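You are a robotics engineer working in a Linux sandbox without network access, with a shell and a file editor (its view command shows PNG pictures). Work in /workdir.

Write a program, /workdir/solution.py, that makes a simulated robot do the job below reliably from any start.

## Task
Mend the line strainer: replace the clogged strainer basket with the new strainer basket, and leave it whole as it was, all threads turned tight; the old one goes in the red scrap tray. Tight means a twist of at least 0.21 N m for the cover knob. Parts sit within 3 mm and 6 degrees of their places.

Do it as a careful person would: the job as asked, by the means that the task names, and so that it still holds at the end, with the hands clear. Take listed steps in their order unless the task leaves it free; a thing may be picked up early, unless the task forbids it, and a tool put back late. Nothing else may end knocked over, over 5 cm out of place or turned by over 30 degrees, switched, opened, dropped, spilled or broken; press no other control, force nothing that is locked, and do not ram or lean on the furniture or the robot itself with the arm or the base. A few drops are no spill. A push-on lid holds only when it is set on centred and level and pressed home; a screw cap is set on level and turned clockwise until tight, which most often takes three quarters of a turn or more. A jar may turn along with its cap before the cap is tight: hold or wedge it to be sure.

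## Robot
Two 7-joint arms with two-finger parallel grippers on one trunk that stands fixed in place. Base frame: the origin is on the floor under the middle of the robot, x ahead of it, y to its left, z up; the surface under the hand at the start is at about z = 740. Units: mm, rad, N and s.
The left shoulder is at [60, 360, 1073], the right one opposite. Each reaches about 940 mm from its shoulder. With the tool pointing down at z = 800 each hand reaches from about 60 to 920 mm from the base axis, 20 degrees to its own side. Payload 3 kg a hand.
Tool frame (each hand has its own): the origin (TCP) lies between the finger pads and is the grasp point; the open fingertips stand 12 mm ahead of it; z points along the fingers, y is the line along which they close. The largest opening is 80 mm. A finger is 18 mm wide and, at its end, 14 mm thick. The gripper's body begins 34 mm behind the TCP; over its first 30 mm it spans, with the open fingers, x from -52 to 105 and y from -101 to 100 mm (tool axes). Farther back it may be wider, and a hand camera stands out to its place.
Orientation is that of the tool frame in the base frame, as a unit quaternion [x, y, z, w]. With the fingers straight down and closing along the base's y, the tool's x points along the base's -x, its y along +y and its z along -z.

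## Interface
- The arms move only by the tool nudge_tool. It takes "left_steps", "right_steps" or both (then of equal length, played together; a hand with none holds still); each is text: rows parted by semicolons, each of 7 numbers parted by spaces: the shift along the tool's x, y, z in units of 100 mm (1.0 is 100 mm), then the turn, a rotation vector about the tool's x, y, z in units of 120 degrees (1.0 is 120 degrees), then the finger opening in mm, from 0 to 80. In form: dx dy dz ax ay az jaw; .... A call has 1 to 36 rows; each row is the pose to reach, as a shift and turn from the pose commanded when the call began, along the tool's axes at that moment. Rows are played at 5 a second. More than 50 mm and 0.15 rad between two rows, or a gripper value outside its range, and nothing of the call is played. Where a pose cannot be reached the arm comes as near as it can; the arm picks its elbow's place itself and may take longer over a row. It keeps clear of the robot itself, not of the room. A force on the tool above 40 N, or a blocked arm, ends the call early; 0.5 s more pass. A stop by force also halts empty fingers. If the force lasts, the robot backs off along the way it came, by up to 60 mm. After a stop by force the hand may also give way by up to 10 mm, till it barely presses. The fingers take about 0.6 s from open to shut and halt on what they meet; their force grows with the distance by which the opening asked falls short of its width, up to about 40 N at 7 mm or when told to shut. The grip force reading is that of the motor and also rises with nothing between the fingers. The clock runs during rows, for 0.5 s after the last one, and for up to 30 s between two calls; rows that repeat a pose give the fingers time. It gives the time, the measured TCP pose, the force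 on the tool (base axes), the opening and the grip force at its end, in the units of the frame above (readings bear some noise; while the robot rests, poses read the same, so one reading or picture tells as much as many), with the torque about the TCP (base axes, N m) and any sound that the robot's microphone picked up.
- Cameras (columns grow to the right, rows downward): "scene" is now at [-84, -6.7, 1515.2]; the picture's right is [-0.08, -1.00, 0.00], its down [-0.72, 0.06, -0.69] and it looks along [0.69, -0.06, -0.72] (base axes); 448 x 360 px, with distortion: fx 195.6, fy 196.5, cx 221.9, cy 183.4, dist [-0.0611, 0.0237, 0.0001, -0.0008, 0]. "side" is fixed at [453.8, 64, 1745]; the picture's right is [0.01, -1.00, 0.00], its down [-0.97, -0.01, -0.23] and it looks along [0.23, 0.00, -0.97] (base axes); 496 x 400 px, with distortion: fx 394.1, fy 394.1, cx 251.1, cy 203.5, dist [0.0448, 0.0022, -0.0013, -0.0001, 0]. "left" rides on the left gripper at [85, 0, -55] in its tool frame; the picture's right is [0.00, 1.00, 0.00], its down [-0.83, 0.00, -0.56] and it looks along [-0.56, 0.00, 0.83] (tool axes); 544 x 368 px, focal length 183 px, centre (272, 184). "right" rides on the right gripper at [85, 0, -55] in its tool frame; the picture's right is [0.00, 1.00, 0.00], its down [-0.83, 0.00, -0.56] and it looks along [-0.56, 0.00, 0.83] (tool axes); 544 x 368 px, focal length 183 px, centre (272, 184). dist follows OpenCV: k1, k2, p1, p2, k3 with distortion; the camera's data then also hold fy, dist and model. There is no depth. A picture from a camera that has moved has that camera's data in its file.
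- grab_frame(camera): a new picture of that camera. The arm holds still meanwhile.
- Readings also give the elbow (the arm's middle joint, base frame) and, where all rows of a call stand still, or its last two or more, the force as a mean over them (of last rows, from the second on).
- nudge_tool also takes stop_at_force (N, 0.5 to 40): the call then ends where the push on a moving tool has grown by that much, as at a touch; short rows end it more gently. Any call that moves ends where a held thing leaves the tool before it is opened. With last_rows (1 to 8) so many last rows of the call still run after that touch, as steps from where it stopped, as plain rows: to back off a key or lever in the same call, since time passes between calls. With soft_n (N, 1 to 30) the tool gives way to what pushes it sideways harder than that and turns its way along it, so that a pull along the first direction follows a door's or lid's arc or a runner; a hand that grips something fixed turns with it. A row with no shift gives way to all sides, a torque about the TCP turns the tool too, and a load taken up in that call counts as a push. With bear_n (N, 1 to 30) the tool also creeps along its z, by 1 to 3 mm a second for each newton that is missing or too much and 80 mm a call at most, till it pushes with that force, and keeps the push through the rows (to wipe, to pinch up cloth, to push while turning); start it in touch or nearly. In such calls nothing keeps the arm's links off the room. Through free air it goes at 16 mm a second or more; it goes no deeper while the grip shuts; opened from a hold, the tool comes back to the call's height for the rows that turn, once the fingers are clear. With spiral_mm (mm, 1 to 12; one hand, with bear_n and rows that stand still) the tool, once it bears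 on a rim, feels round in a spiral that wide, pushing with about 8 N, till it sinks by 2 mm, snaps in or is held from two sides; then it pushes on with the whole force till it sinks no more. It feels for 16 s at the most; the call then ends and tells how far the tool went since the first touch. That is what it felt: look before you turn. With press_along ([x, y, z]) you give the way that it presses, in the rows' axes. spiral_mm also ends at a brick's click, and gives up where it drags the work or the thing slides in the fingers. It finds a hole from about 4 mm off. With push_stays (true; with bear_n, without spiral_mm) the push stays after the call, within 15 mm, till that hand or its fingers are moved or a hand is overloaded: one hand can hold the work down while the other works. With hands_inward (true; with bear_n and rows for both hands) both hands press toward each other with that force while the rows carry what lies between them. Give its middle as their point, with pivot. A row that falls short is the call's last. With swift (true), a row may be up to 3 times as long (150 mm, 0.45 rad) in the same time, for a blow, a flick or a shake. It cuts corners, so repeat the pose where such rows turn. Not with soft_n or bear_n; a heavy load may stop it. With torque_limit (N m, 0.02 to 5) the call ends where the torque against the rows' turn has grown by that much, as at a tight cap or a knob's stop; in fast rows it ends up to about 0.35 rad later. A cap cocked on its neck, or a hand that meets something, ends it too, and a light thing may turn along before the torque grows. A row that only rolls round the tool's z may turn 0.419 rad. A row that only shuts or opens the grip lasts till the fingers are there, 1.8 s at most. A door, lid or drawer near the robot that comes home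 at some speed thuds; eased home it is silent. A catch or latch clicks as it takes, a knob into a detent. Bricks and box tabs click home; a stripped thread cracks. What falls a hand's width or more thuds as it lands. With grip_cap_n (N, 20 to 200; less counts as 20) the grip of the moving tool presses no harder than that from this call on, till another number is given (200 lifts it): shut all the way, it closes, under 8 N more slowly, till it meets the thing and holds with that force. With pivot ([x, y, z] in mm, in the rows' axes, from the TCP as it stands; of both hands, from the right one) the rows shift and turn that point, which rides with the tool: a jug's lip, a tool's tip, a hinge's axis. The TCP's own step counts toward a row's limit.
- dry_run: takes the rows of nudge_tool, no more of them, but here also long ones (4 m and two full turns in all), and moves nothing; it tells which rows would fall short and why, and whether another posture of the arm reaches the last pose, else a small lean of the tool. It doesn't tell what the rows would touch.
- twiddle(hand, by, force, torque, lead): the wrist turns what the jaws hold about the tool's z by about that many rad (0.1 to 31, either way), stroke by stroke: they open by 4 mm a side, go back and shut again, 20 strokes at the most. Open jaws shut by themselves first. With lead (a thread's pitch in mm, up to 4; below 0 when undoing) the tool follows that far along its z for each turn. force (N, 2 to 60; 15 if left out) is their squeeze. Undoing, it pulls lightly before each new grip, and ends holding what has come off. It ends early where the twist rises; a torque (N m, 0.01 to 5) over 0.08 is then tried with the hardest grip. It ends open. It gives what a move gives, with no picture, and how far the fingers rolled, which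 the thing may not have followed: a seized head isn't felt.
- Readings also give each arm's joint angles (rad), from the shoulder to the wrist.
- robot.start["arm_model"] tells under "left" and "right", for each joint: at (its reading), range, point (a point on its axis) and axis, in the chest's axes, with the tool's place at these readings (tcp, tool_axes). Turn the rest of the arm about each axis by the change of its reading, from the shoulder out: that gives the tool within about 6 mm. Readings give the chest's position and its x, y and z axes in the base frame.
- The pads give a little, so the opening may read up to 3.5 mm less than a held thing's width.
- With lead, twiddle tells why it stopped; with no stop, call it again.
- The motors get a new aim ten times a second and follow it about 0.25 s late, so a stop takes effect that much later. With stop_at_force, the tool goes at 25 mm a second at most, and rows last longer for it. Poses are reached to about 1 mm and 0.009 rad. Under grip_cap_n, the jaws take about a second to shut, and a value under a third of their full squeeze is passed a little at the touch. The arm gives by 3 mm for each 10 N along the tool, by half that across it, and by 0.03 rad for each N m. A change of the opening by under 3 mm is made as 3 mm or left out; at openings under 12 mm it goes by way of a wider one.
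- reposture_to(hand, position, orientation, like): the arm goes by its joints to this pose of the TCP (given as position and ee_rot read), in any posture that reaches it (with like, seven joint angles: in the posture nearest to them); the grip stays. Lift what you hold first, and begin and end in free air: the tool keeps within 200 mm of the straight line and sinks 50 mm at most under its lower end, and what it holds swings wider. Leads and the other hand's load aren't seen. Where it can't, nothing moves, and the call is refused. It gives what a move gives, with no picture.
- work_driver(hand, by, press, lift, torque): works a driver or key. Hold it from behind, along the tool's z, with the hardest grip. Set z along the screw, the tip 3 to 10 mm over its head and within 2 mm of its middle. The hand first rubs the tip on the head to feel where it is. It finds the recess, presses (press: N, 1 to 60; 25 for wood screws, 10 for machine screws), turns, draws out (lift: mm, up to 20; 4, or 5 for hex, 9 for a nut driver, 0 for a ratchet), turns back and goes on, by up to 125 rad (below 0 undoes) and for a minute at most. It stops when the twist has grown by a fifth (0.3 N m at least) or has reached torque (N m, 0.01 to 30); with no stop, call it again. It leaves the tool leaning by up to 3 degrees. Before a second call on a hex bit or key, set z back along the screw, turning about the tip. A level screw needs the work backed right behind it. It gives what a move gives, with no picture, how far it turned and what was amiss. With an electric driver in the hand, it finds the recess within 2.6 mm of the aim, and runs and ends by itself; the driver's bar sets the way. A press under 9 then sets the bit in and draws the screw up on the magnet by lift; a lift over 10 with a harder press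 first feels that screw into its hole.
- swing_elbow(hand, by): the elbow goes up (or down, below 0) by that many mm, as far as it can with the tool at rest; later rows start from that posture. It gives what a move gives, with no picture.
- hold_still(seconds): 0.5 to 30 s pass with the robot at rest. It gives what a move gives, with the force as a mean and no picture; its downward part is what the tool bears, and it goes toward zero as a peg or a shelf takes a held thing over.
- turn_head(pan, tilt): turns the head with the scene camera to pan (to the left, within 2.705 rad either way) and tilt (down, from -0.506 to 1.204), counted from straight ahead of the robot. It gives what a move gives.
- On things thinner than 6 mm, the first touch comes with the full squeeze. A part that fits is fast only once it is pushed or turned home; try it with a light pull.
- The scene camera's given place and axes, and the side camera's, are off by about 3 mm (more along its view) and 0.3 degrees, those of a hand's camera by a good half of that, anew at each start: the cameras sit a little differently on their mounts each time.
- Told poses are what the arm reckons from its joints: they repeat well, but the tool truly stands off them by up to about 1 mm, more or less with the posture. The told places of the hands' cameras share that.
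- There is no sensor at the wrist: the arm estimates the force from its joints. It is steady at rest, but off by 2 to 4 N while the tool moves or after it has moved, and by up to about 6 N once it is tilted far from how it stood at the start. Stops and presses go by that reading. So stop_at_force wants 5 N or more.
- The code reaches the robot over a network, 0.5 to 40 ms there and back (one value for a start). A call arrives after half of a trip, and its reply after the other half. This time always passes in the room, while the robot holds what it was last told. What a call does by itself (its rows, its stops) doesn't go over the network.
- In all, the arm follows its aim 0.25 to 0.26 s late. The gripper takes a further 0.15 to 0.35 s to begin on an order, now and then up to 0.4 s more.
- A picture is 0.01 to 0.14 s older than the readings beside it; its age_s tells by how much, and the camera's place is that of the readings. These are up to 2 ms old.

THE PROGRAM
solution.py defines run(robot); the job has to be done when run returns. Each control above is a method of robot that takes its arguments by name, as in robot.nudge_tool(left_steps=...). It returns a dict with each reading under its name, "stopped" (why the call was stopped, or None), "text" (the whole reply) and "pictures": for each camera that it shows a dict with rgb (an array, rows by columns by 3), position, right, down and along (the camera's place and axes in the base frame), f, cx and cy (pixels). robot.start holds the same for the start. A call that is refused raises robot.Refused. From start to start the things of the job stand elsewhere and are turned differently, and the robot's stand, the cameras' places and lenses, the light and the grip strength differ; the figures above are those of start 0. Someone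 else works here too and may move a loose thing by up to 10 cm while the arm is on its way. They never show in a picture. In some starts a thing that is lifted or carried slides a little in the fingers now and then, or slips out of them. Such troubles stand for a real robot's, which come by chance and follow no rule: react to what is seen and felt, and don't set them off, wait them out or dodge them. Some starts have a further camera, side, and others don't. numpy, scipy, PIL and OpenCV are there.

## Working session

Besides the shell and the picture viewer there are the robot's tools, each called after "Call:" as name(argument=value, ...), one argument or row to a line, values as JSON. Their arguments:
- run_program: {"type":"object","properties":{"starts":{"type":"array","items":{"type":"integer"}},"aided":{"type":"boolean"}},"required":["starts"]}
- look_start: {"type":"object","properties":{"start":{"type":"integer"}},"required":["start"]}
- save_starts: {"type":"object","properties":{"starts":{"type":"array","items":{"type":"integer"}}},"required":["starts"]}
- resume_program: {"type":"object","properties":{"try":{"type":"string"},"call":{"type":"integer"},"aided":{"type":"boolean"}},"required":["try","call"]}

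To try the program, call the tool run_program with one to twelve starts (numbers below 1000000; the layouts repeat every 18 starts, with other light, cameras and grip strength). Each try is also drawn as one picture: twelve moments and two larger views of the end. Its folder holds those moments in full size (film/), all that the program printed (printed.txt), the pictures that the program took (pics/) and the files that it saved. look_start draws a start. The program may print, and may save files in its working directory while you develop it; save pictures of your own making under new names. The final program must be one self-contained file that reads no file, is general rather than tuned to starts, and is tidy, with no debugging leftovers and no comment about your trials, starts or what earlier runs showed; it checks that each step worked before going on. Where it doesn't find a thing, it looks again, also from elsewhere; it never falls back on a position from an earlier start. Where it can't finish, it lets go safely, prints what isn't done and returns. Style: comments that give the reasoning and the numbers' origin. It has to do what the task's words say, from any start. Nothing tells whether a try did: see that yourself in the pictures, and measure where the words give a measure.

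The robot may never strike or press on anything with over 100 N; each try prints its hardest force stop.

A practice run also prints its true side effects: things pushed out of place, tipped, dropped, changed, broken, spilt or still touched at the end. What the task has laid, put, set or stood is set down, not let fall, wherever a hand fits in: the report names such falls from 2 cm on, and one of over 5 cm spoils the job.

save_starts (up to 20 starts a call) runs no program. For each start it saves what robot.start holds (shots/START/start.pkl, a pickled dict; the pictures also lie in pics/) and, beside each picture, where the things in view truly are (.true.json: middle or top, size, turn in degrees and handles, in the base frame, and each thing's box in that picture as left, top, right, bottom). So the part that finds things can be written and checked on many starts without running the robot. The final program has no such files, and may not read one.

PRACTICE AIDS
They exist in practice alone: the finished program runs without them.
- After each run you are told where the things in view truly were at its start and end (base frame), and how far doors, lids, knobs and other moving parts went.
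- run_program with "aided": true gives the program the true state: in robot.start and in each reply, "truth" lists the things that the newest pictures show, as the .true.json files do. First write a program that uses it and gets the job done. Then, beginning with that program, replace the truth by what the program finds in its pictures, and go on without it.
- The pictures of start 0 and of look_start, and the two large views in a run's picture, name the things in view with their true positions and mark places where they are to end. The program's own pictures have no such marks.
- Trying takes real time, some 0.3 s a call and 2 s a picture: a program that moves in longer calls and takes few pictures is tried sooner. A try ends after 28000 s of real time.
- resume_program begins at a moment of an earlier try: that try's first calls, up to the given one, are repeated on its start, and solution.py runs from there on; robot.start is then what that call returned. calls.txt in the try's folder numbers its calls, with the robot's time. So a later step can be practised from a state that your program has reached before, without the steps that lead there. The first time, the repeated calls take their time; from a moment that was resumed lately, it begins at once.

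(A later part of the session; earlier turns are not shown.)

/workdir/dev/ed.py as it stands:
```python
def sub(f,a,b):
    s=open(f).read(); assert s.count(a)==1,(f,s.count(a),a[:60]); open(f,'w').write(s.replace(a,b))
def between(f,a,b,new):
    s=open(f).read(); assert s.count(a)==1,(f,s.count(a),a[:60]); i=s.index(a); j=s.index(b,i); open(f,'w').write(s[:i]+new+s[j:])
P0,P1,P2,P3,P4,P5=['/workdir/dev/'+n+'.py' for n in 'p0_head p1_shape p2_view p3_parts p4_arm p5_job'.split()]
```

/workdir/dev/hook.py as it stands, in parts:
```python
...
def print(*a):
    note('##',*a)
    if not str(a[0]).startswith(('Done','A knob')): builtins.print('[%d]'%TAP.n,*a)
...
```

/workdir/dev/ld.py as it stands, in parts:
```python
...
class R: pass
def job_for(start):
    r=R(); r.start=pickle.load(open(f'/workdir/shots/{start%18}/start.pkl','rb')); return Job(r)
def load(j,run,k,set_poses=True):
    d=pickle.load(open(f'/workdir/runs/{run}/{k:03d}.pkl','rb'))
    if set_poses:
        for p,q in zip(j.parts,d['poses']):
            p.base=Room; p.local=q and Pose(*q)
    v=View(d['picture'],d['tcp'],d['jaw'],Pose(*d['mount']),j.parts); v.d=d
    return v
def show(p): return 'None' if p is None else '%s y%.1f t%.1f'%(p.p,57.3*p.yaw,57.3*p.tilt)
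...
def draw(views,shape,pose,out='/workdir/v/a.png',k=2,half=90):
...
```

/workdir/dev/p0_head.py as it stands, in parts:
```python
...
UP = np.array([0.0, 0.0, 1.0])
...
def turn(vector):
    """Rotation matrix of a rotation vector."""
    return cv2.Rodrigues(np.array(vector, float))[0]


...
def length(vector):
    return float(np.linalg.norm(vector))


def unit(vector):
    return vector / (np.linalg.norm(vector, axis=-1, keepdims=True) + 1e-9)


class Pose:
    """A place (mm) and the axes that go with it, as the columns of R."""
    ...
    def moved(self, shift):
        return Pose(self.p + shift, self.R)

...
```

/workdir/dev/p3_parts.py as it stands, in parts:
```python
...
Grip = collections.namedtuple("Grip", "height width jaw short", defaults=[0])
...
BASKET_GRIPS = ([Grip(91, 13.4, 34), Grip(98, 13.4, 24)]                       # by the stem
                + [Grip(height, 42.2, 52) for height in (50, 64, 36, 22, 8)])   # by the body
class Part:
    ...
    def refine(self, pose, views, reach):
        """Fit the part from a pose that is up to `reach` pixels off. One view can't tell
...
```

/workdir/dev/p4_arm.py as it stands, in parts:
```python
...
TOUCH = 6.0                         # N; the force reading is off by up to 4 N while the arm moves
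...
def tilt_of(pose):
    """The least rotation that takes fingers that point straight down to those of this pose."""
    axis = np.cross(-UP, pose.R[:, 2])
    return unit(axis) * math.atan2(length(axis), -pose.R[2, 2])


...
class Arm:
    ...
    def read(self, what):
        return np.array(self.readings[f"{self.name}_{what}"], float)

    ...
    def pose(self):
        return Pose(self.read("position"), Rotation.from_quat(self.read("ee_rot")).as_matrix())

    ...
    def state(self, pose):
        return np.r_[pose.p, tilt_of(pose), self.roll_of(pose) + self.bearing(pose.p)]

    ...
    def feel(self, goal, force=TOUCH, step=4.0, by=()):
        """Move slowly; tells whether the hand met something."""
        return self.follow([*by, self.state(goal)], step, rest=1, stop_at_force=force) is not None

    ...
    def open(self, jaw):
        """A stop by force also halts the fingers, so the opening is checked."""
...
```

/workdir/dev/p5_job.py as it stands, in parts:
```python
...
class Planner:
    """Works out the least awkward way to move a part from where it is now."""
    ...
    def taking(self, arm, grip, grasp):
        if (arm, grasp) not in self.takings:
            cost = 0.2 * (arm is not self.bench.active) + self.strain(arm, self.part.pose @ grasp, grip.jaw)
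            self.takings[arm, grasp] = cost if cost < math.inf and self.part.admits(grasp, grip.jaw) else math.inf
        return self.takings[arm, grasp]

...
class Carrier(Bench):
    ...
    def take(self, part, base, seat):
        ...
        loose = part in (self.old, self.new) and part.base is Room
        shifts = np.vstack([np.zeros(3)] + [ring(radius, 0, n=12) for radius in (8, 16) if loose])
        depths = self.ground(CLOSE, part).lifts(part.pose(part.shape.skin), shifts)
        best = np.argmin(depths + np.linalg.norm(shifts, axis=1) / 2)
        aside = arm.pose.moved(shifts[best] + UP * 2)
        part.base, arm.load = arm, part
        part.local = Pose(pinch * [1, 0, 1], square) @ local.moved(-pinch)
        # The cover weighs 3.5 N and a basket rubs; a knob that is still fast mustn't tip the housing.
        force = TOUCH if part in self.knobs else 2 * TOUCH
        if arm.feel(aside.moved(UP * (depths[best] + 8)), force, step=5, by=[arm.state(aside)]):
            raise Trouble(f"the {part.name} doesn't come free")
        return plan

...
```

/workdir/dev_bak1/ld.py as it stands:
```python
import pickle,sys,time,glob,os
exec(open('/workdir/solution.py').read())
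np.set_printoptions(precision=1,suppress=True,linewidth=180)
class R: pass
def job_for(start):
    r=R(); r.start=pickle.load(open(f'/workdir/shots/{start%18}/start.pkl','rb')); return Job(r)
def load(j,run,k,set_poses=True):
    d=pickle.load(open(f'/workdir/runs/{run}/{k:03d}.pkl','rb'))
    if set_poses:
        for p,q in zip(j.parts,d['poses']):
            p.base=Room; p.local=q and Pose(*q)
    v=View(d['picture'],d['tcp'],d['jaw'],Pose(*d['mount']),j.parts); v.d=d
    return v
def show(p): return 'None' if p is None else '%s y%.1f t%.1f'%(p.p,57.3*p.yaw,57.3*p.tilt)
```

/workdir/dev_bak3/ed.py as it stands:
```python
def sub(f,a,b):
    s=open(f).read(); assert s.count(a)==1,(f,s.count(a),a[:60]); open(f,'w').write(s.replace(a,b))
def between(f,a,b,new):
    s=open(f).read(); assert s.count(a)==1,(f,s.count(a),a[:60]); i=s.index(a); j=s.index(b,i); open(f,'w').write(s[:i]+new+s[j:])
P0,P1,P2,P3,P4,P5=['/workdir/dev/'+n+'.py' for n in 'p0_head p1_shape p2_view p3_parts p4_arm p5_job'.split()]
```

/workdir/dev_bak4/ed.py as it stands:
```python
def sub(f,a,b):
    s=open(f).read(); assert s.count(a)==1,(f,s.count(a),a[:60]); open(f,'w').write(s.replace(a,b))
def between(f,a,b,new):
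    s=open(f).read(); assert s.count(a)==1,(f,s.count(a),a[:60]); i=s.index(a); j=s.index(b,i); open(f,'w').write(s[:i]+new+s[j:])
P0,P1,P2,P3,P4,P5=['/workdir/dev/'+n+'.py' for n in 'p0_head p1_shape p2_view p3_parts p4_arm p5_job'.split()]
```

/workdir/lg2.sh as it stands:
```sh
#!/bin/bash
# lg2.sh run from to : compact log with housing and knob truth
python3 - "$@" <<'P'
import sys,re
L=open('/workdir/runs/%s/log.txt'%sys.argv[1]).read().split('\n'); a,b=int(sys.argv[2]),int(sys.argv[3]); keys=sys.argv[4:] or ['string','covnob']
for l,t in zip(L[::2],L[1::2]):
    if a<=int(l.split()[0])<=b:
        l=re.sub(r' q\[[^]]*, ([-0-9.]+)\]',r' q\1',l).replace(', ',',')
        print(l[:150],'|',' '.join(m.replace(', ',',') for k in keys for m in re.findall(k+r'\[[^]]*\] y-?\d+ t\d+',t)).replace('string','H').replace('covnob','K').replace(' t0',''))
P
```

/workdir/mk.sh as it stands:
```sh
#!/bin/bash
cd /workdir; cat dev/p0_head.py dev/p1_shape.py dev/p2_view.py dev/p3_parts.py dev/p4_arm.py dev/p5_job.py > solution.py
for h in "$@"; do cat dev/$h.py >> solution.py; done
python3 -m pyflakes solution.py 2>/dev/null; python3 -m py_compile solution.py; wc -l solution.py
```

```bash
cd /workdir && ./mk.sh hook drop dropb && head -22 runs/038_start31/out.txt | cut -c1-170; ./lg2.sh 038_start31 44 66 | cut -c1-230
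```

```text
1766 solution.py
[0 t0]   search scrap tray pic 0 s0.88 f105 [ 761.9 -236.   740. ] y55.6 t0.0 err [-1.1 -2.  -0.5] truetilt 0 8s
[0 t0]   search housing pic 0 s0.66 f152 [771.2  -0.3 740. ] y89.0 t0.0  53s
[0 t0]   search leaflet pic 0 s0.68 f161 [1018.9   62.3  740. ] y97.0 t0.0  4s
[0 t0]   search new basket pic 0 s0.73 f94 [821.  191.5 740. ] y0.0 t0.0 err [-2.  -1.5  0.7] truetilt 0 3s
[6 t45]   accept housing pic 2 True s0.86 f943 [769.1  -0.7 740. ] y89.9 t0.0 err [-0.9 -0.7 -0.2] truetilt 0
[6 t45]   accept knob pic 2 True s0.90 f125 [769.   56.9 842.4] y89.9 t0.0 err [-1.  -1.1 -0.9] truetilt 0
[55 t141]   accept housing pic 4 True s0.70 f700 [768.8  -0.6 740. ] y89.9 t0.0 err [-1.2 -0.6 -0.2] truetilt 0
[55 t141]   accept knob pic 4 True s0.85 f126 [768.9  57.2 848.3] y96.7 t0.0 err [-1.1 -0.8 -1. ] truetilt 0
[55 t141]  route knob left lean 0->0 roll -0.0->0.1 h 15.0 to [648.8  59.4 740. ] y96.7 t0.0 2.3s
[57 t147]   accept housing pic 5 True s0.84 f390 [768.6  -0.2 740. ] y90.1 t0.0 err [-1.4 -0.2 -0.2] truetilt 0
[57 t147]   accept knob pic 5 True s0.92 f68 [768.9  57.3 848.3] y96.9 t0.0 err [-1.1 -0.7 -1. ] truetilt 0
[62 t155] ## Trying again: the knob doesn't come free
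[71 t170]   search knob pic 7 s0.89 f84 [768.6  57.1 848.8] y88.5 t0.0 err [-0.4 -0.9 -0.5] truetilt 0 19s
[75 t200]   search knob pic 9 s0.91 f100 [768.7  57.1 848.7] y90.2 t0.0 err [-0.3 -0.9 -0.6] truetilt 0 2s
[75 t200]   accept knob pic 9 True s0.91 f100 [768.7  57.1 848.7] y90.2 t0.0 err [-0.3 -0.9 -0.6] truetilt 0
[80 t217]   accept housing pic 11 True s0.82 f899 [769.   -0.4 740. ] y90.3 t0.0 err [-1.  -0.4 -0.2] truetilt 0
[80 t217]   accept knob pic 11 True s0.89 f128 [768.7  57.2 848.4] y87.9 t0.0 err [-0.3 -0.8 -0.9] truetilt 0
[91 t238]   accept housing pic 13 True s0.84 f932 [768.6  -0.9 740. ] y91.7 t0.0 err [-0.4 -0.9 -0.2] truetilt 0
[91 t238]   accept knob pic 13 True s0.90 f132 [766.8  56.7 848.6] y94.2 t0.0 err [-1.2 -1.3 -0.7] truetilt 0
[102 t255]   accept housing pic 15 True s0.80 f924 [768.6  -0.8 740. ] y91.8 t0.0 err [-0.4 -0.8 -0.2] truetilt 0
[102 t255]   accept knob pic 15 True s0.89 f131 [766.6  56.7 848.5] y91.8 t0.0 err [-0.4 -1.3 -0.8] truetilt 0
[102 t255]  route knob left lean 0->0 roll -0.1->-0.0 h 15.0 to [648.6  59.2 740. ] y91.8 t0.0 2.4s
44 t122.8 l r14 stop=10.0 p[768.6,56.4,862.3] F[0.9,0.5,0.5] T[-0.08,0.07,-0.03] w30.7 q1.83  | H[770,0,799] y-90 K[769,58,858] y-73 K[770,-58,852] y-90
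45 t124.0 l r1  p[769.0,56.5,861.0] F[0.3,2.2,-0.7] T[-0.17,0.0,-0.01] w38.7 q1.83  | H[770,0,799] y-90 K[769,58,858] y-73 K[770,-58,852] y-90
46 t127.7 l r16  p[769.0,56.8,868.3] F[0.8,1.2,-2.4] T[0.04,-0.05,-0.07] w38.7 q-3.27  | H[770,0,799] y-90 K[769,58,858] y-73 K[770,-58,852] y-90
47 t128.8 l r3  p[769.2,56.4,861.9] F[-0.2,0.9,-0.4] T[0.04,-0.07,0.11] w38.7 q-3.26  | H[770,0,799] y-90 K[769,58,858] y-73 K[770,-58,852] y-90
48 t129.9 l r3  p[769.0,56.9,862.7] F[0.7,0.9,-1.7] T[-0.01,-0.01,-0.04] w38.7 q-3.27  | H[770,0,799] y-90 K[769,58,858] y-73 K[770,-58,852] y-90
49 t131.0 l r1  p[769.0,56.9,862.6] F[0.7,0.8,-1.7] T[0.0,0.0,-0.05] w31.2 q-3.27  | H[770,0,799] y-90 K[769,58,858] y-73 K[770,-58,852] y-90
50 t132.5 l r5 stop=10.0 p[769.3,57.7,863.0] F[-1.5,0.8,0.3] T[0.01,-0.14,-0.03] w31.2 q-1.59  | H[770,0,799] y-90 K[770,58,858] y29 t1 K[770,-58,852] y-90
51 t133.4 l r1  p[769.2,57.6,862.9] F[-1.1,0.6,0.5] T[0.04,-0.09,-0.02] w39.2 q-1.59  | H[770,0,799] y-90 K[770,58,858] y29 K[770,-58,852] y-90
52 t134.9 l r5  p[768.6,57.0,898.9] F[-0.6,1.2,-1.4] T[-0.18,-0.05,-0.25] w39.2 q-1.59  | H[770,0,799] y-90 K[770,58,858] y29 K[770,-58,852] y-90
54 t141.3 l r29  p[768.8,56.8,898.6] F[-0.7,2.0,-2.5] T[-0.18,-0.02,-0.12] w39.2 q1.36  | H[770,0,799] y-90 K[770,58,858] y29 K[770,-58,852] y-90
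56 t147.4 l r14  p[768.8,57.4,898.9] F[-1.3,2.6,-1.7] T[-0.24,-0.2,0.0] w39.2 q0.03  | H[770,0,799] y-90 K[770,58,858] y29 K[770,-58,852] y-90
58 t148.8 l r3  p[768.9,57.5,898.9] F[-1.3,2.6,-1.7] T[-0.25,-0.2,0.0] w39.2 q0.03  | H[770,0,799] y-90 K[770,58,858] y29 K[770,-58,852] y-90
59 t151.1 l r9 stop=6.0 p[768.8,57.5,863.3] F[-0.9,1.0,1.0] T[-0.12,-0.05,0.17] w39.2 q0.03  | H[770,0,799] y-90 K[770,58,858] y29 K[770,-58,852] y-90
60 t152.2 l r3  p[768.6,57.5,863.3] F[-1.4,1.4,1.5] T[-0.15,-0.12,0.13] w39.2 q0.03  | H[770,0,799] y-90 K[770,58,858] y29 K[770,-58,852] y-90
61 t153.3 l r1  p[768.6,57.6,863.1] F[-1.4,1.3,1.5] T[-0.14,-0.12,0.12] w30.8 q0.03  | H[770,0,799] y-90 K[769,58,858] y29 K[770,-58,852] y-90
62 t154.6 l r6 stop=6.0 p[768.7,57.3,872.0] F[1.1,1.7,-0.7] T[-0.16,0.17,0.03] w30.8 q0.03 stopped in row 4 (left hand): the force on the tool changed | H[770,0,799] y-90 K[770,58,867] y29 K[770,-58,852] y-90
63 t156.0 l r35 stop=6.0 p[768.4,57.5,863.1] F[2.0,0.9,0.9] T[-0.1,0.22,0.17] w30.8 q0.03 stopped in row 4 (left hand): the force on the tool changed  | H[770,0,799] y-90 K[769,58,858] y29 K[770,-58,852] y-90
64 t157.4 l r1  p[768.4,57.5,863.1] F[1.6,0.8,0.8] T[-0.09,0.21,0.17] w39.8 q0.03  | H[770,0,799] y-90 K[769,58,858] y29 K[770,-58,852] y-90
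65 t159.3 l r7  p[768.9,56.7,930.3] F[0.5,1.4,-3.6] T[-0.14,0.0,-0.16] w39.8 q0.03  | H[770,0,799] y-90 K[769,58,858] y29 K[770,-58,852] y-90
```

Call:
run_program(
  starts=[7,31,12,17],
  aided=true,
)

```text
start 7: the program ran to its end; ended at 936 s after 297 calls; force stops 0; side effects: strainer clogged was dropped, not set down; picture: runs/041_start7/film.png
truly, at the start (base frame, mm): new strainer basket middle [908.0, 157.0, 789.0], turned -90.0 degrees; strainer cover middle [770.0, 50.0, 853.0], turned -90.0 degrees; cover knob middle [770.0, 108.0, 852.0], turned -90.0 degrees; cover knob middle [770.0, -8.0, 852.0], turned -90.0 degrees; red scrap tray top [836.0, -140.0, 744.0], turned -83.0 degrees; strainer housing middle [770.0, 50.0, 799.0], turned -90.0 degrees; red scrap tray middle [836.0, -140.0, 755.0], turned -83.0 degrees
truly, at the end (base frame, mm): new strainer basket middle [908.0, 157.0, 789.0], turned -90.0 degrees; strainer cover middle [550.0, 49.0, 757.0], turned -91.0 degrees; cover knob middle [650.0, 110.0, 749.0], turned 14.0 degrees; cover knob middle [649.0, -10.0, 749.0], turned 29.0 degrees; clogged strainer basket middle [739.0, 0.0, 804.0], turned -90.0 degrees; red scrap tray top [836.0, -140.0, 744.0], turned -83.0 degrees
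[185] INJECTED DROP clogged basket [730.2 -11.  866.6] y89.6 t0.1
[187] Trying again: the clogged basket slipped out of the fingers
[198] Trying again: no hand could take the clogged basket where it lay
[208] Trying again: no hand could take the clogged basket where it lay
[218] Trying again: no hand could take the clogged basket where it lay
[228] Trying again: no hand could take the clogged basket where it lay
[243] Trying again: no hand could take the clogged basket where it lay
[259] Trying again: no hand could take the clogged basket where it lay
[270] Trying again: no hand could take the clogged basket where it lay
[285] Trying again: no hand could take the clogged basket where it lay
[296] Trying again: no hand could take the clogged basket where it lay
[296] Giving up: it didn't work in 10 tries. Not done: put the clogged basket in the scrap tray; put the new basket in the housing; put the cover back; screw the second knob tight; screw the first knob tight; see that the clogged basket is still in the tray.

start 31: the program ran to its end; ended at 1127 s after 525 calls; force stops 0; side effects: none; picture: runs/041_start31/film.png
truly, at the start (base frame, mm): new strainer basket middle [823.0, 193.0, 789.0], turned -37.0 degrees; strainer cover middle [770.0, 0.0, 853.0], turned -90.0 degrees; cover knob middle [770.0, 58.0, 852.0], turned -90.0 degrees; cover knob middle [770.0, -58.0, 852.0], turned -90.0 degrees; red scrap tray top [763.0, -234.0, 744.0], turned -125.0 degrees; red scrap tray middle [763.0, -234.0, 755.0], turned -125.0 degrees
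truly, at the end (base frame, mm): new strainer basket middle [767.0, -1.0, 811.0], turned -71.0 degrees; strainer cover middle [768.0, -1.0, 853.0], turned -90.0 degrees; cover knob middle [769.0, 58.0, 852.0], turned -9.0 degrees; cover knob middle [768.0, -58.0, 852.0], turned -2.0 degrees; clogged strainer basket middle [765.0, -231.0, 765.0], turned -125.0 degrees; red scrap tray top [763.0, -234.0, 744.0], turned -125.0 degrees; red scrap tray middle [763.0, -234.0, 755.0], turned -125.0 degrees
[170] INJECTED DROP clogged basket [744.1 -38.2 880. ] y90.1 t0.1
[172] Trying again: the clogged basket slipped out of the fingers
[194] Trying again: the clogged basket slipped out of the fingers
[235] Trying again: the new basket slipped out of the fingers
[256] INJECTED DROP new basket [771.   -0.4 858.2] y-14.9 t0.3
[258] Trying again: the new basket slipped out of the fingers

start 12: the program ran to its end; ended at 991 s after 490 calls; force stops 0; side effects: none; picture: runs/041_start12/film.png
truly, at the start (base frame, mm): new strainer basket middle [649.0, 59.0, 789.0], turned -154.0 degrees; strainer cover middle [770.0, 100.0, 853.0], turned -90.0 degrees; cover knob middle [770.0, 158.0, 852.0], turned -90.0 degrees; cover knob middle [770.0, 42.0, 852.0], turned -90.0 degrees; red scrap tray top [854.0, -129.0, 744.0], turned -101.0 degrees; red scrap tray middle [854.0, -129.0, 755.0], turned -101.0 degrees
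truly, at the end (base frame, mm): new strainer basket middle [768.0, 101.0, 811.0], turned -144.0 degrees; strainer cover middle [769.0, 101.0, 853.0], turned -91.0 degrees; cover knob middle [770.0, 159.0, 852.0], turned -14.0 degrees; cover knob middle [768.0, 43.0, 852.0], turned -61.0 degrees; clogged strainer basket middle [851.0, -142.0, 765.0], turned 77.0 degrees; red scrap tray top [854.0, -129.0, 744.0], turned -101.0 degrees
[164] INJECTED DROP clogged basket [725.   31.4 856.6] y90.4 t0.4
[166] Trying again: the clogged basket slipped out of the fingers
[207] INJECTED DROP new basket [703.4  76.9 774.3] y6.7 t0.4
[209] Trying again: the new basket slipped out of the fingers

start 17: the program ran to its end; ended at 992 s after 489 calls; force stops 0; side effects: none; picture: runs/041_start17/film.png
truly, at the start (base frame, mm): new strainer basket middle [850.0, 140.0, 789.0], turned 130.0 degrees; strainer cover middle [720.0, 0.0, 853.0], turned -90.0 degrees; cover knob middle [720.0, 58.0, 852.0], turned -90.0 degrees; cover knob middle [720.0, -58.0, 852.0], turned -90.0 degrees; red scrap tray top [804.0, -234.0, 744.0], turned -62.0 degrees; strainer housing middle [720.0, 0.0, 799.0], turned -90.0 degrees; red scrap tray middle [804.0, -234.0, 755.0], turned -62.0 degrees
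truly, at the end (base frame, mm): new strainer basket middle [719.0, 1.0, 811.0], turned 113.0 degrees; strainer cover middle [719.0, 0.0, 853.0], turned -90.0 degrees; cover knob middle [720.0, 58.0, 852.0], turned -19.0 degrees; cover knob middle [719.0, -58.0, 852.0], turned -4.0 degrees; clogged strainer basket middle [797.0, -234.0, 765.0], turned -62.0 degrees; red scrap tray top [804.0, -234.0, 744.0], turned -62.0 degrees
[165] INJECTED DROP clogged basket [673.2 -68.6 855.9] y90.0 t0.1
[167] Trying again: the clogged basket slipped out of the fingers
[210] INJECTED DROP new basket [704.   22.4 869.4] y-12.4 t0.2
[212] Trying again: the new basket slipped out of the fingers
```

```bash
cd /workdir && python3 - <<'E'
exec(open('/workdir/dev/ed.py').read())
sub(P5,'''        force = TOUCH if part in self.knobs else 2 * TOUCH
        if arm.feel(aside.moved(UP * (depths[best] + 8)), force, step=5, by=[arm.state(aside)]):
''','''        # A stop after the part has risen may be the force reading's error, so then it takes two.
        force, clear = TOUCH if part in self.knobs else 2 * TOUCH, aside.moved(UP * (depths[best] + 8))
        if arm.feel(clear, force, 5, [arm.state(aside)]) and (arm.pose.p[2] < aside.p[2] + 3 or arm.feel(clear, force)):
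''')
E
./mk.sh; grep -a -A8 "slipped" runs/041_start7/out.txt | cut -c1-170; cat > /tmp/t3.py <<'E'
exec(open('/workdir/dev/ld.py').read())
j=job_for(7); v=load(j,'041_start7',26); part=j.old
vs=[load(j,'041_start7',k) for k in (25,26)]; part.local=None
p=Pose([739,0,804.]-part.shape.middle); m=part.refine(p,vs,8); part.pose=m.pose; print(m.share,show(m.pose),m.pose(UP*99),m.pose.R[:,2])
for g in ([],[Grip(101,13.4,21)],[Grip(103,13.4,21)]):
    part.grips=BASKET_GRIPS+g; t=time.time()
    pl=Planner(j,part); ok=[(rank,round(57.3*spin),round(57.3*length(tilt_of(part.pose@gr)))) for b,rank,spin,gr in pl.options for a in j.arms[1:] if b<3+rank and pl.taking(a,part.grips[rank],gr)<99]
    print(g,len(ok),ok[:8],time.time()-t)
E
python3 /tmp/t3.py
```

```text
1649 solution.py
[187 t403] ## Trying again: the clogged basket slipped out of the fingers
[194 t415]   search clogged basket pic 24 s0.46 f86 [ 785.7 -188.3  779.8] y-82.8 t90.0 err [  96.  -182.1  -24.2] truetilt 16 11s
[198 t447]   search clogged basket pic 26 s0.44 f126 [753.   -2.6 845.8] y-20.7 t97.3 err [31.2 43.6 35.5] truetilt 16 1s
[198 t447]   accept clogged basket pic 26 True s0.79 f194 [730.3 -10.  755.6] y92.8 t15.3 err [ 0.4 -0.6 -0.4] truetilt 16
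[198 t447]  route None 4s
[198 t447]  push None 2s
[198 t447] ## Trying again: no hand could take the clogged basket where it lay
[204 t470]   search clogged basket pic 28 s0.78 f162 [730.5 -10.1 755.2] y97.4 t15.3 err [ 0.4 -0.6 -0.9] truetilt 16 13s
[208 t492]   search clogged basket pic 30 s0.38 f124 [755.9  -2.6 845.9] y-17.9 t90.0 err [32.1 44.7 41.9] truetilt 16 1s
0.6416666666666667 [739.   -6.  755.9] y-5.8 t8.7 [745.4   7.5 853.8] [0.1 0.1 1. ]
[] 24 [(1, 120, 6), (1, 300, 6), (1, 300, 7), (1, 120, 7), (1, 105, 7), (1, 285, 7), (1, 105, 9), (1, 285, 9)] 1.1263649463653564
[Grip(height=101, width=13.4, jaw=21, short=0)] 72 [(1, 120, 6), (1, 300, 6), (1, 300, 7), (1, 120, 7), (1, 105, 7), (1, 285, 7), (1, 105, 9), (1, 285, 9)] 1.608097791671753
[Grip(height=103, width=13.4, jaw=21, short=0)] 88 [(1, 120, 6), (1, 300, 6), (1, 300, 7), (1, 120, 7), (1, 105, 7), (1, 285, 7), (1, 105, 9), (1, 285, 9)] 1.5549190044403076
```

```bash
cd /workdir && cat > /tmp/t3.py <<'E'
exec(open('/workdir/dev/ld.py').read())
j=job_for(7); v=load(j,'041_start7',26); part=j.old
vs=[load(j,'041_start7',k) for k in (25,26)]; part.local=None
ax=unit(np.array([9.1,9.4,48])); p=Pose([730.3,-10,755.6],turn(unit(np.cross(UP,ax))*math.acos(ax[2]))); m=part.refine(p,vs,3); part.pose=m.pose; print(m.share,show(m.pose),m.pose(UP*99),m.pose.R[:,2])
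draw(vs,part.shape,m.pose,k=2,half=100)
for g in ([],[Grip(101,13.4,21)],[Grip(103,13.4,21)],[Grip(95,13.4,21,6)],[Grip(98,13.4,21,6)]):
    part.grips=BASKET_GRIPS+g; t=time.time()
    pl=Planner(j,part); ok=[(rank,round(57.3*spin),round(57.3*length(tilt_of(part.pose@gr)))) for b,rank,spin,gr in pl.options for a in j.arms if pl.taking(a,part.grips[rank],gr)<99]
    print(g,len(ok),ok[:8],time.time()-t)
E
python3 /tmp/t3.py
```

```text
0.7886178861788617 [730.4 -10.  755.6] y-1.2 t15.2 [748.3   8.8 851.2] [0.2 0.2 1. ]
[] 0 [] 1.5255377292633057
[Grip(height=101, width=13.4, jaw=21, short=0)] 4 [(7, 105, 8), (7, 105, 8), (7, 285, 8), (7, 285, 8)] 1.7626965045928955
[Grip(height=103, width=13.4, jaw=21, short=0)] 27 [(7, 105, 8), (7, 105, 8), (7, 285, 8), (7, 285, 8), (7, 105, 8), (7, 285, 8), (7, 90, 11), (7, 270, 11)] 1.8884406089782715
[Grip(height=95, width=13.4, jaw=21, short=6)] 28 [(7, 105, 8), (7, 105, 8), (7, 285, 8), (7, 285, 8), (7, 105, 10), (7, 105, 10), (7, 285, 10), (7, 285, 10)] 1.8704066276550293
[Grip(height=98, width=13.4, jaw=21, short=6)] 70 [(7, 105, 8), (7, 105, 8), (7, 285, 8), (7, 285, 8), (7, 105, 8), (7, 285, 8), (7, 105, 10), (7, 105, 10)] 2.2451581954956055
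```

View /workdir/v/a.png

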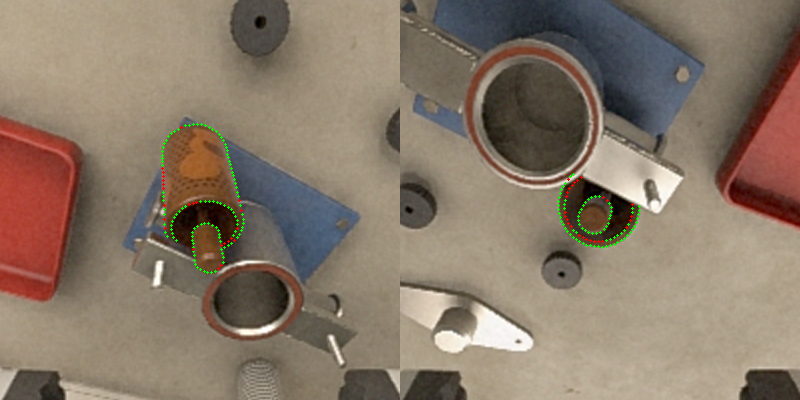

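```bash
cd /workdir && python3 - <<'E'
exec(open('/workdir/dev/ed.py').read())
between(P3,'BASKET_GRIPS = (','\n\n\nclass Part','''BASKET_GRIPS = ([Grip(91, 13.4, 34), Grip(98, 13.4, 24)]                       # by the stem
                + [Grip(height, 42.2, 52) for height in (50, 64, 36, 22, 8)]    # by the body
                + [Grip(102.5, 13.4, 22)])                                      # by the stem's tip''')
E
./mk.sh hook drop dropb; cat dev/drop.py
```

```text
1768 solution.py


# ===== injected drops =====
import random,zlib
DROP={'rows':None,'n':0,'rng':None}
_rd=Carrier.reach_down
def rd(job,arm,hand):
    if DROP['rng'] is None: DROP['rng']=random.Random(zlib.crc32(np.asarray(TAP.start['pictures']['left']['rgb']).tobytes())+SEED)
    r=DROP['rng']; DROP['rows']=r.randint(6,34) if DROP['n']<MOST and r.random()<CHANCE else None
    return _rd(job,arm,hand)
Carrier.reach_down=rd
_play=Arm.play
def play(arm,rows,**feel):
    if arm.load is not None and DROP['rows'] is not None:
        k=DROP['rows']
        if len(rows)>k:
            DROP['rows']=None; DROP['n']+=1
            if k: _play(arm,rows[:k],**feel)
            print('INJECTED DROP',arm.load.name,show(arm.load.pose))
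            arm.robot.nudge_tool(**{arm.name+'_steps':'0 0 0 0 0 0 %d'%(arm.load.grip.width+8)})
            return _play(arm,[STILL]*2)
        DROP['rows']-=len(rows)
    return _play(arm,rows,**feel)
Arm.play=play
SEED,MOST,CHANCE=2,3,0.4
```

Call:
run_program(
  starts=[7,25,3,9,16,22],
  aided=true,
)

```text
start 7: the program ran to its end; ended at 1053 s after 502 calls; force stops 0; side effects: none; picture: runs/042_start7/film.png
truly, at the start (base frame, mm): new strainer basket middle [908.0, 157.0, 789.0], turned -90.0 degrees; strainer cover middle [770.0, 50.0, 853.0], turned -90.0 degrees; cover knob middle [770.0, 108.0, 852.0], turned -90.0 degrees; cover knob middle [770.0, -8.0, 852.0], turned -90.0 degrees; red scrap tray top [836.0, -140.0, 744.0], turned -83.0 degrees; strainer housing middle [770.0, 50.0, 799.0], turned -90.0 degrees; red scrap tray middle [836.0, -140.0, 755.0], turned -83.0 degrees
truly, at the end (base frame, mm): new strainer basket middle [768.0, 50.0, 811.0], turned 13.0 degrees; strainer cover middle [769.0, 49.0, 853.0], turned -91.0 degrees; cover knob middle [770.0, 108.0, 852.0], turned -14.0 degrees; cover knob middle [769.0, -8.0, 852.0], turned -11.0 degrees; clogged strainer basket middle [834.0, -142.0, 793.0], turned -78.0 degrees; red scrap tray top [836.0, -140.0, 744.0], turned -83.0 degrees
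[190] INJECTED DROP clogged basket [729.3 -11.4 866.8] y89.9 t0.1
[192] Trying again: the clogged basket slipped out of the fingers
[231] INJECTED DROP new basket [719.  127.7 774.3] y-39.1 t2.7
[233] Trying again: the new basket slipped out of the fingers

start 25: the program ran to its end; ended at 1103 s after 554 calls; force stops 0; side effects: none; picture: runs/042_start25/film.png
truly, at the start (base frame, mm): new strainer basket middle [908.0, 157.0, 789.0], turned -90.0 degrees; strainer cover middle [770.0, 50.0, 853.0], turned -90.0 degrees; cover knob middle [770.0, 108.0, 852.0], turned -90.0 degrees; cover knob middle [770.0, -8.0, 852.0], turned -90.0 degrees; red scrap tray top [836.0, -140.0, 744.0], turned -83.0 degrees; strainer housing middle [770.0, 50.0, 799.0], turned -90.0 degrees; red scrap tray middle [836.0, -140.0, 755.0], turned -83.0 degrees
truly, at the end (base frame, mm): new strainer basket middle [768.0, 50.0, 811.0], turned -13.0 degrees; strainer cover middle [770.0, 49.0, 853.0], turned -90.0 degrees; cover knob middle [769.0, 108.0, 852.0], turned -16.0 degrees; cover knob middle [769.0, -8.0, 852.0], turned -31.0 degrees; clogged strainer basket middle [837.0, -141.0, 765.0], turned -82.0 degrees; red scrap tray top [836.0, -140.0, 744.0], turned -83.0 degrees
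[167] INJECTED DROP clogged basket [719.3 -24.6 827.4] y90.1 t0.3
[169] Trying again: the clogged basket slipped out of the fingers
[211] INJECTED DROP new basket [718.5 128.  774.1] y-38.9 t2.6
[213] Trying again: the new basket slipped out of the fingers
[254] Trying again: the new basket doesn't go into its place
[262] While setting it aside: the new basket slipped out of the fingers

start 3: the program ran to its end; ended at 1464 s after 421 calls; force stops 0; side effects: none; picture: runs/042_start3/film.png
truly, at the start (base frame, mm): new strainer basket middle [843.0, 272.0, 789.0], turned 7.0 degrees; strainer cover middle [720.0, 50.0, 853.0], turned -90.0 degrees; cover knob middle [720.0, 108.0, 852.0], turned -90.0 degrees; cover knob middle [720.0, -8.0, 852.0], turned -90.0 degrees; red scrap tray top [614.0, -164.0, 744.0], turned -87.0 degrees; red scrap tray middle [614.0, -164.0, 755.0], turned -87.0 degrees; strainer housing middle [720.0, 50.0, 799.0], turned -90.0 degrees
truly, at the end (base frame, mm): 
[169] INJECTED DROP clogged basket [699.6   9.1 878.9] y88.0 t0.2
[171] Trying again: the clogged basket slipped out of the fingers
[215] INJECTED DROP new basket [668.9 126.4 772.8] y-14.6 t0.4
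[217] Trying again: the new basket slipped out of the fingers
[281] Trying again: the cover slipped out of the fingers
[323] Trying again: no hand could take the knob where it lay
[333] Trying again: no hand could take the knob where it lay
[343] Trying again: no hand could take the knob where it lay
[353] Trying again: no hand could take the knob where it lay
[363] Trying again: no hand could take the knob where it lay
[373] Trying again: no hand could take the knob where it lay
[388] Trying again: no hand could take the knob where it lay
[399] Trying again: no hand could take the knob where it lay
[409] Trying again: no hand could take the knob where it lay
[419] Trying again: no hand could take the knob where it lay
[419] Giving up: it didn't work in 10 tries. Not done: screw the second knob tight; screw the first knob tight; see that the clogged basket is still in the tray.

start 9: the program ran to its end; ended at 598 s after 249 calls; force stops 0; side effects: strainer clogged was dropped, not set down; picture: runs/042_start9/film.png
truly, at the start (base frame, mm): new strainer basket middle [579.0, 140.0, 789.0], turned 78.0 degrees; strainer cover middle [720.0, 50.0, 853.0], turned -90.0 degrees; cover knob middle [720.0, 108.0, 852.0], turned -90.0 degrees; cover knob middle [720.0, -8.0, 852.0], turned -90.0 degrees; red scrap tray top [717.0, -183.0, 744.0], turned -96.0 degrees; red scrap tray middle [717.0, -183.0, 755.0], turned -96.0 degrees; strainer housing middle [720.0, 50.0, 799.0], turned -90.0 degrees; leaflet middle [945.0, 192.0, 873.0], turned -78.0 degrees
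truly, at the end (base frame, mm): new strainer basket middle [579.0, 140.0, 789.0], turned 78.0 degrees; strainer cover middle [500.0, 29.0, 757.0], turned -90.0 degrees; cover knob middle [719.0, 190.0, 749.0], turned -14.0 degrees; cover knob middle [558.0, -4.0, 749.0], turned 30.0 degrees; clogged strainer basket middle [612.0, 12.0, 760.0], turned 146.0 degrees; red scrap tray top [717.0, -183.0, 744.0], turned -96.0 degrees; red scrap tray middle [717.0, -183.0, 755.0], turned -96.0 degrees
[155] INJECTED DROP clogged basket [693.8  11.8 879.5] y90.4 t0.1
[157] Trying again: the clogged basket slipped out of the fingers
[176] Trying again: the fingers met something on their way down
[185] Trying again: the fingers met something on their way down
[194] Trying again: the fingers met something on their way down
[203] Trying again: the fingers met something on their way down
[212] Trying again: the fingers met something on their way down
[221] Trying again: the fingers met something on their way down
[230] Trying again: the fingers met something on their way down
[239] Trying again: the fingers met something on their way down
[248] Trying again: the fingers met something on their way down
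[248] Giving up: it didn't work in 10 tries. Not done: put the clogged basket in the scrap tray; put the new basket in the housing; put the cover back; screw the second knob tight; screw the first knob tight; see that the clogged basket is still in the tray.

start 16: the program ran to its end; ended at 1008 s after 487 calls; force stops 0; side effects: none; picture: runs/042_start16/film.png
truly, at the start (base frame, mm): new strainer basket middle [537.0, 43.0, 789.0], turned 54.0 degrees; strainer cover middle [720.0, 50.0, 853.0], turned -90.0 degrees; cover knob middle [720.0, 108.0, 852.0], turned -90.0 degrees; cover knob middle [720.0, -8.0, 852.0], turned -90.0 degrees; red scrap tray top [794.0, -183.0, 744.0], turned -86.0 degrees; red scrap tray middle [794.0, -183.0, 755.0], turned -86.0 degrees; strainer housing middle [720.0, 50.0, 799.0], turned -90.0 degrees
truly, at the end (base frame, mm): new strainer basket middle [719.0, 50.0, 811.0], turned 55.0 degrees; strainer cover middle [719.0, 49.0, 853.0], turned -90.0 degrees; cover knob middle [719.0, 108.0, 852.0], turned -33.0 degrees; cover knob middle [719.0, -8.0, 852.0], turned -6.0 degrees; clogged strainer basket middle [792.0, -184.0, 793.0], turned -101.0 degrees; red scrap tray top [794.0, -183.0, 744.0], turned -86.0 degrees
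[160] INJECTED DROP clogged basket [684.2  -3.7 878.5] y90.2 t0.1
[162] Trying again: the clogged basket slipped out of the fingers
[222] INJECTED DROP new basket [700.   48.5 858.7] y-13.2 t0.3
[224] Trying again: the new basket slipped out of the fingers

start 22: the program ran to its end; ended at 1041 s after 489 calls; force stops 0; side effects: none; picture: runs/042_start22/film.png
truly, at the start (base frame, mm): new strainer basket middle [626.0, 181.0, 789.0], turned -79.0 degrees; strainer cover middle [720.0, 50.0, 853.0], turned -90.0 degrees; cover knob middle [720.0, 108.0, 852.0], turned -90.0 degrees; cover knob middle [720.0, -8.0, 852.0], turned -90.0 degrees; red scrap tray top [721.0, -182.0, 744.0], turned -119.0 degrees; strainer housing middle [720.0, 50.0, 799.0], turned -90.0 degrees; red scrap tray middle [721.0, -182.0, 755.0], turned -119.0 degrees
truly, at the end (base frame, mm): new strainer basket middle [719.0, 49.0, 811.0], turned -167.0 degrees; strainer cover middle [721.0, 49.0, 853.0], turned -90.0 degrees; cover knob middle [720.0, 107.0, 852.0], turned -87.0 degrees; cover knob middle [720.0, -9.0, 852.0], turned -7.0 degrees; clogged strainer basket middle [721.0, -182.0, 764.0], turned -119.0 degrees; red scrap tray top [721.0, -182.0, 744.0], turned -119.0 degrees; red scrap tray middle [721.0, -182.0, 755.0], turned -119.0 degrees
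[166] INJECTED DROP clogged basket [694.9  10.9 879.2] y90.7 t0.2
[168] Trying again: the clogged basket slipped out of the fingers
[208] INJECTED DROP new basket [698.8  79.1 878.2] y-11.1 t0.5
[210] Trying again: the new basket slipped out of the fingers
```

```bash
cd /workdir && grep -a -A14 "clogged basket slipped" runs/042_start9/out.txt | cut -c1-175; ./lg2.sh 042_start9 170 177 cloket covnob strver | cut -c1-260; echo; grep -a -B8 -A3 -m1 "no hand could" runs/042_start3/out.txt | cut -c1-175; ./lg2.sh 042_start3 320 323 covnob strver string| cut -c1-260; echo;  grep -a -B12 -A7 -m1 "doesn't go into" runs/042_start25/out.txt | cut -c1-175
```

```text
[157 t340] ## Trying again: the clogged basket slipped out of the fingers
[164 t351]   search clogged basket pic 20 s0.87 f179 [641.3  53.9 758.8] y-35.9 t88.3 err [0.2 1.7 0.2] truetilt 90 29s
[168 t376]   search clogged basket pic 22 s0.78 f229 [640.   53.4 760.2] y-35.8 t90.0 err [-1.1  1.1  0.2] truetilt 90 1s
[168 t376]   accept clogged basket pic 22 True s0.85 f250 [640.1  53.1 758.1] y144.1 t88.3 err [-1.1  0.9 -0.5] truetilt 90
[168 t376]  route clogged basket right lean 3->0 roll 0.4->-0.4 h 64.0 to [ 767.8 -188.   765.1] y84.7 t90.0 0.4s
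[173 t390]   accept clogged basket pic 24 True s0.86 f324 [640.8  52.5 759.7] y143.5 t89.8 err [-0.8  0.6 -0.1] truetilt 90
[176 t398] ## Trying again: the fingers met something on their way down
[178 t404]  route clogged basket right lean 3->0 roll 0.3->-0.4 h 64.0 to [ 767.8 -188.   765.1] y84.7 t90.0 0.6s
[182 t413]   accept clogged basket pic 26 True s0.85 f323 [640.5  52.6 759.9] y143.8 t89.8 err [-0.9  0.5  0.1] truetilt 90
[185 t424] ## Trying again: the fingers met something on their way down
[187 t429]  route clogged basket right lean 3->0 roll 0.4->-0.4 h 64.0 to [ 767.8 -188.   765.1] y84.7 t90.0 0.4s
[191 t438]   accept clogged basket pic 28 True s0.84 f321 [640.4  52.8 760. ] y143.8 t89.8 err [-1.   0.8  0.1] truetilt 90
[194 t448] ## Trying again: the fingers met something on their way down
[196 t454]  route clogged basket right lean 5->0 roll 0.4->-0.4 h 64.0 to [ 767.8 -188.   765.1] y84.7 t90.0 0.5s
[200 t462]   accept clogged basket pic 30 True s0.86 f333 [640.7  52.8 759.7] y143.8 t89.8 err [-0.7  0.7 -0.2] truetilt 90
170 t384.7 r r28  p[601.5,3.2,818.8] F[0.8,-0.5,-0.1] T[-0.05,0.26,0.09] w51.8 q-0.14  | cloket[612,12,760] y145 t90 K[719,190,749] y-14 K[567,10,749] y28 strver[500,29,757] y-90
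172 t389.5 r r21  p[601.7,2.8,824.9] F[0.6,0.3,0.4] T[-0.05,0.29,0.09] w51.8 q1.81  | cloket[612,12,760] y145 t90 K[719,190,749] y-14 K[567,10,749] y28 strver[500,29,757] y-90
174 t394.6 r r21  p[602.0,2.1,818.2] F[0.2,0.0,-0.1] T[-0.05,0.11,-0.02] w51.8 q-0.12  | cloket[612,12,760] y145 t90 K[719,190,749] y-14 K[567,10,749] y28 strver[500,29,757] y-90
175 t397.4 r r13 stop=6.0 p[602.4,2.2,771.9] F[1.1,0.3,0.4] T[-0.13,0.37,-0.1] w51.7 q-0.11 stopped in row 11 (right hand): the force on the tool chan | cloket[612,12,760] y145 t90 K[719,190,749] y-14 K[567,10,749] y29 t1 strver[500,29,757] y-90
176 t398.5 r r5 stop=6.0 p[602.6,2.6,771.6] F[0.8,0.3,0.4] T[-0.03,0.35,-0.02] w51.8 q-0.12 stopped in row 3 (right hand): the force on the tool chang | cloket[612,12,760] y145 t90 K[719,190,749] y-14 K[567,9,749] y29 strver[500,29,757] y-90
177 t401.6 r r13  p[602.4,1.8,929.8] F[1.4,-0.2,-0.1] T[0.06,0.32,0.01] w51.8 q-0.2  | cloket[612,12,760] y145 t90 K[719,190,749] y-14 K[567,9,749] y29 strver[500,29,757] y-90

[311 t707] ## Done: put the cover back
[311 t707]  route knob left lean 0->0 roll 0.0->-0.0 h 15.0 to [719.7  -8.1 849. ] y89.9 t0.0 1.5s
[314 t712]   accept knob pic 49 False s0.00 f0 [600.6 -11.2 740. ] y86.2 t0.0 err [-43.4  23.8  -0.3] truetilt 180
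[319 t721]   search knob pic 51 s0.93 f94 [642.3 -34.3 759.3] y-0.6 t180.0 err [-1.7  0.7  1.6] truetilt 180 45s
[323 t763]   search knob pic 53 s0.96 f149 [642.6 -34.8 758.1] y0.2 t180.0 err [-1.4  0.2  0.4] truetilt 180 1s
[323 t763]   accept knob pic 53 True s0.96 f149 [642.7 -34.8 758.2] y-0.2 t180.0 err [-1.3  0.2  0.5] truetilt 180
[323 t763]  route None 6s
[323 t763]  push None 9s
[323 t763] ## Trying again: no hand could take the knob where it lay
[329 t795]   search knob pic 55 s0.96 f96 [642.7 -34.6 759. ] y0.9 t180.0 err [-1.3  0.4  1.3] truetilt 180 34s
[333 t838]   search knob pic 57 s0.92 f144 [643.  -34.9 758. ] y0.3 t180.0 err [-1.   0.1  0.3] truetilt 180 1s
[333 t838]   accept knob pic 57 True s0.92 f144 [643.  -34.9 758. ] y0.3 t180.0 err [-1.   0.1  0.3] truetilt 180
320 t756.7 l r28  p[642.3,-33.8,857.7] F[-0.8,0.1,-1.1] T[-0.16,-0.18,0.21] w79.7 q0.26  | K[601,111,749] y14 K[644,-35,749] y-128 t180 strver[720,50,853] y-90 H[720,50,799] y-90
322 t763.1 l r29  p[641.9,-33.7,857.8] F[-0.7,-0.7,0.8] T[0.07,-0.05,0.28] w79.7 q-2.67  | K[601,111,749] y14 K[644,-35,749] y-128 t180 strver[720,50,853] y-90 H[720,50,799] y-90

[204 t466]   accept new basket pic 30 True s0.78 f188 [908.9 156.8 740. ] y0.0 t0.0 err [ 0.9 -0.2  0.7] truetilt 0
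[211 t479] ## INJECTED DROP new basket [718.5 128.  774.1] y-38.9 t2.6
[213 t481] ## Trying again: the new basket slipped out of the fingers
[220 t495]   search new basket pic 32 s0.80 f172 [717.5 129.9 763.2] y-151.1 t90.0 err [0.5 0.4 2.2] truetilt 90 11s
[224 t517]   search new basket pic 34 s0.42 f27 [768.7  52.1 780.9] y90.1 t0.0 err [  75.7 -120.9   69.6] truetilt 90 1s
[224 t517]   accept new basket pic 34 True s0.79 f258 [717.2 130.  762. ] y28.9 t90.0 err [0.2 0.5 1. ] truetilt 90
[224 t517]  route new basket left lean 20->60 roll -0.8->1.6 h 91.0 to [771.8 239.  743.5] y169.7 t10.0 3.8s
[229 t534]   accept new basket pic 36 True s0.76 f365 [716.4 130.  760.6] y28.5 t89.7 err [-0.3  0.7 -0.1] truetilt 90
[236 t552]   grip new basket pic 37 d [-0.4  0.2 -9. ] rot [0.1 0.1 0. ] err [ 0.4  2.  -8.1] truetilt 7
[241 t558]   grip new basket pic 38 d [-0.4  0.2 -0.2] rot [0.1 0.1 0. ] err [-0.2  2.4 -8.2] truetilt 6
[246 t564]   grip new basket pic 39 d [-0.2 -0.1 -0.3] rot [-0.   0.1  0. ] err [-0.3  1.9 -8. ] truetilt 7
[251 t570]   grip new basket pic 40 d [ 0.   0.1 -0. ] rot [ 0.2 -0.   0. ] err [ 0.3  2.6 -8.8] truetilt 7
[254 t574] ## Trying again: the new basket doesn't go into its place
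[256 t576]   grip new basket pic 41 d [-0.2 -0.1  1.2] rot [-0.1  0.1  0. ] err [-0.2  2.6 -7.1] truetilt 6
[261 t582]   grip new basket pic 42 d [ 0.1  0.5 -1. ] rot [ 0.4 -0.1  0. ] err [ 0.2  2.4 -8.3] truetilt 7
[262 t584] ## While setting it aside: the new basket slipped out of the fingers
[269 t601]   search new basket pic 44 s0.72 f181 [770.9 233.4 742.6] y-5.3 t0.0 err [-0.1  0.4  2.3] truetilt 0 7s
[273 t619]   search new basket pic 46 s0.80 f236 [770.9 233.6 741.4] y0.0 t0.0 err [-0.1  0.6  1.1] truetilt 0 1s
[273 t619]   accept new basket pic 46 True s0.80 f236 [770.9 233.6 741.4] y180.0 t0.0 err [-0.1  0.6  1.1] truetilt 0
[273 t619]  route new basket left lean 0->0 roll -0.1->-0.1 h 91.0 to [770.3  50.5 762. ] y165.1 t0.0 2.3s
```

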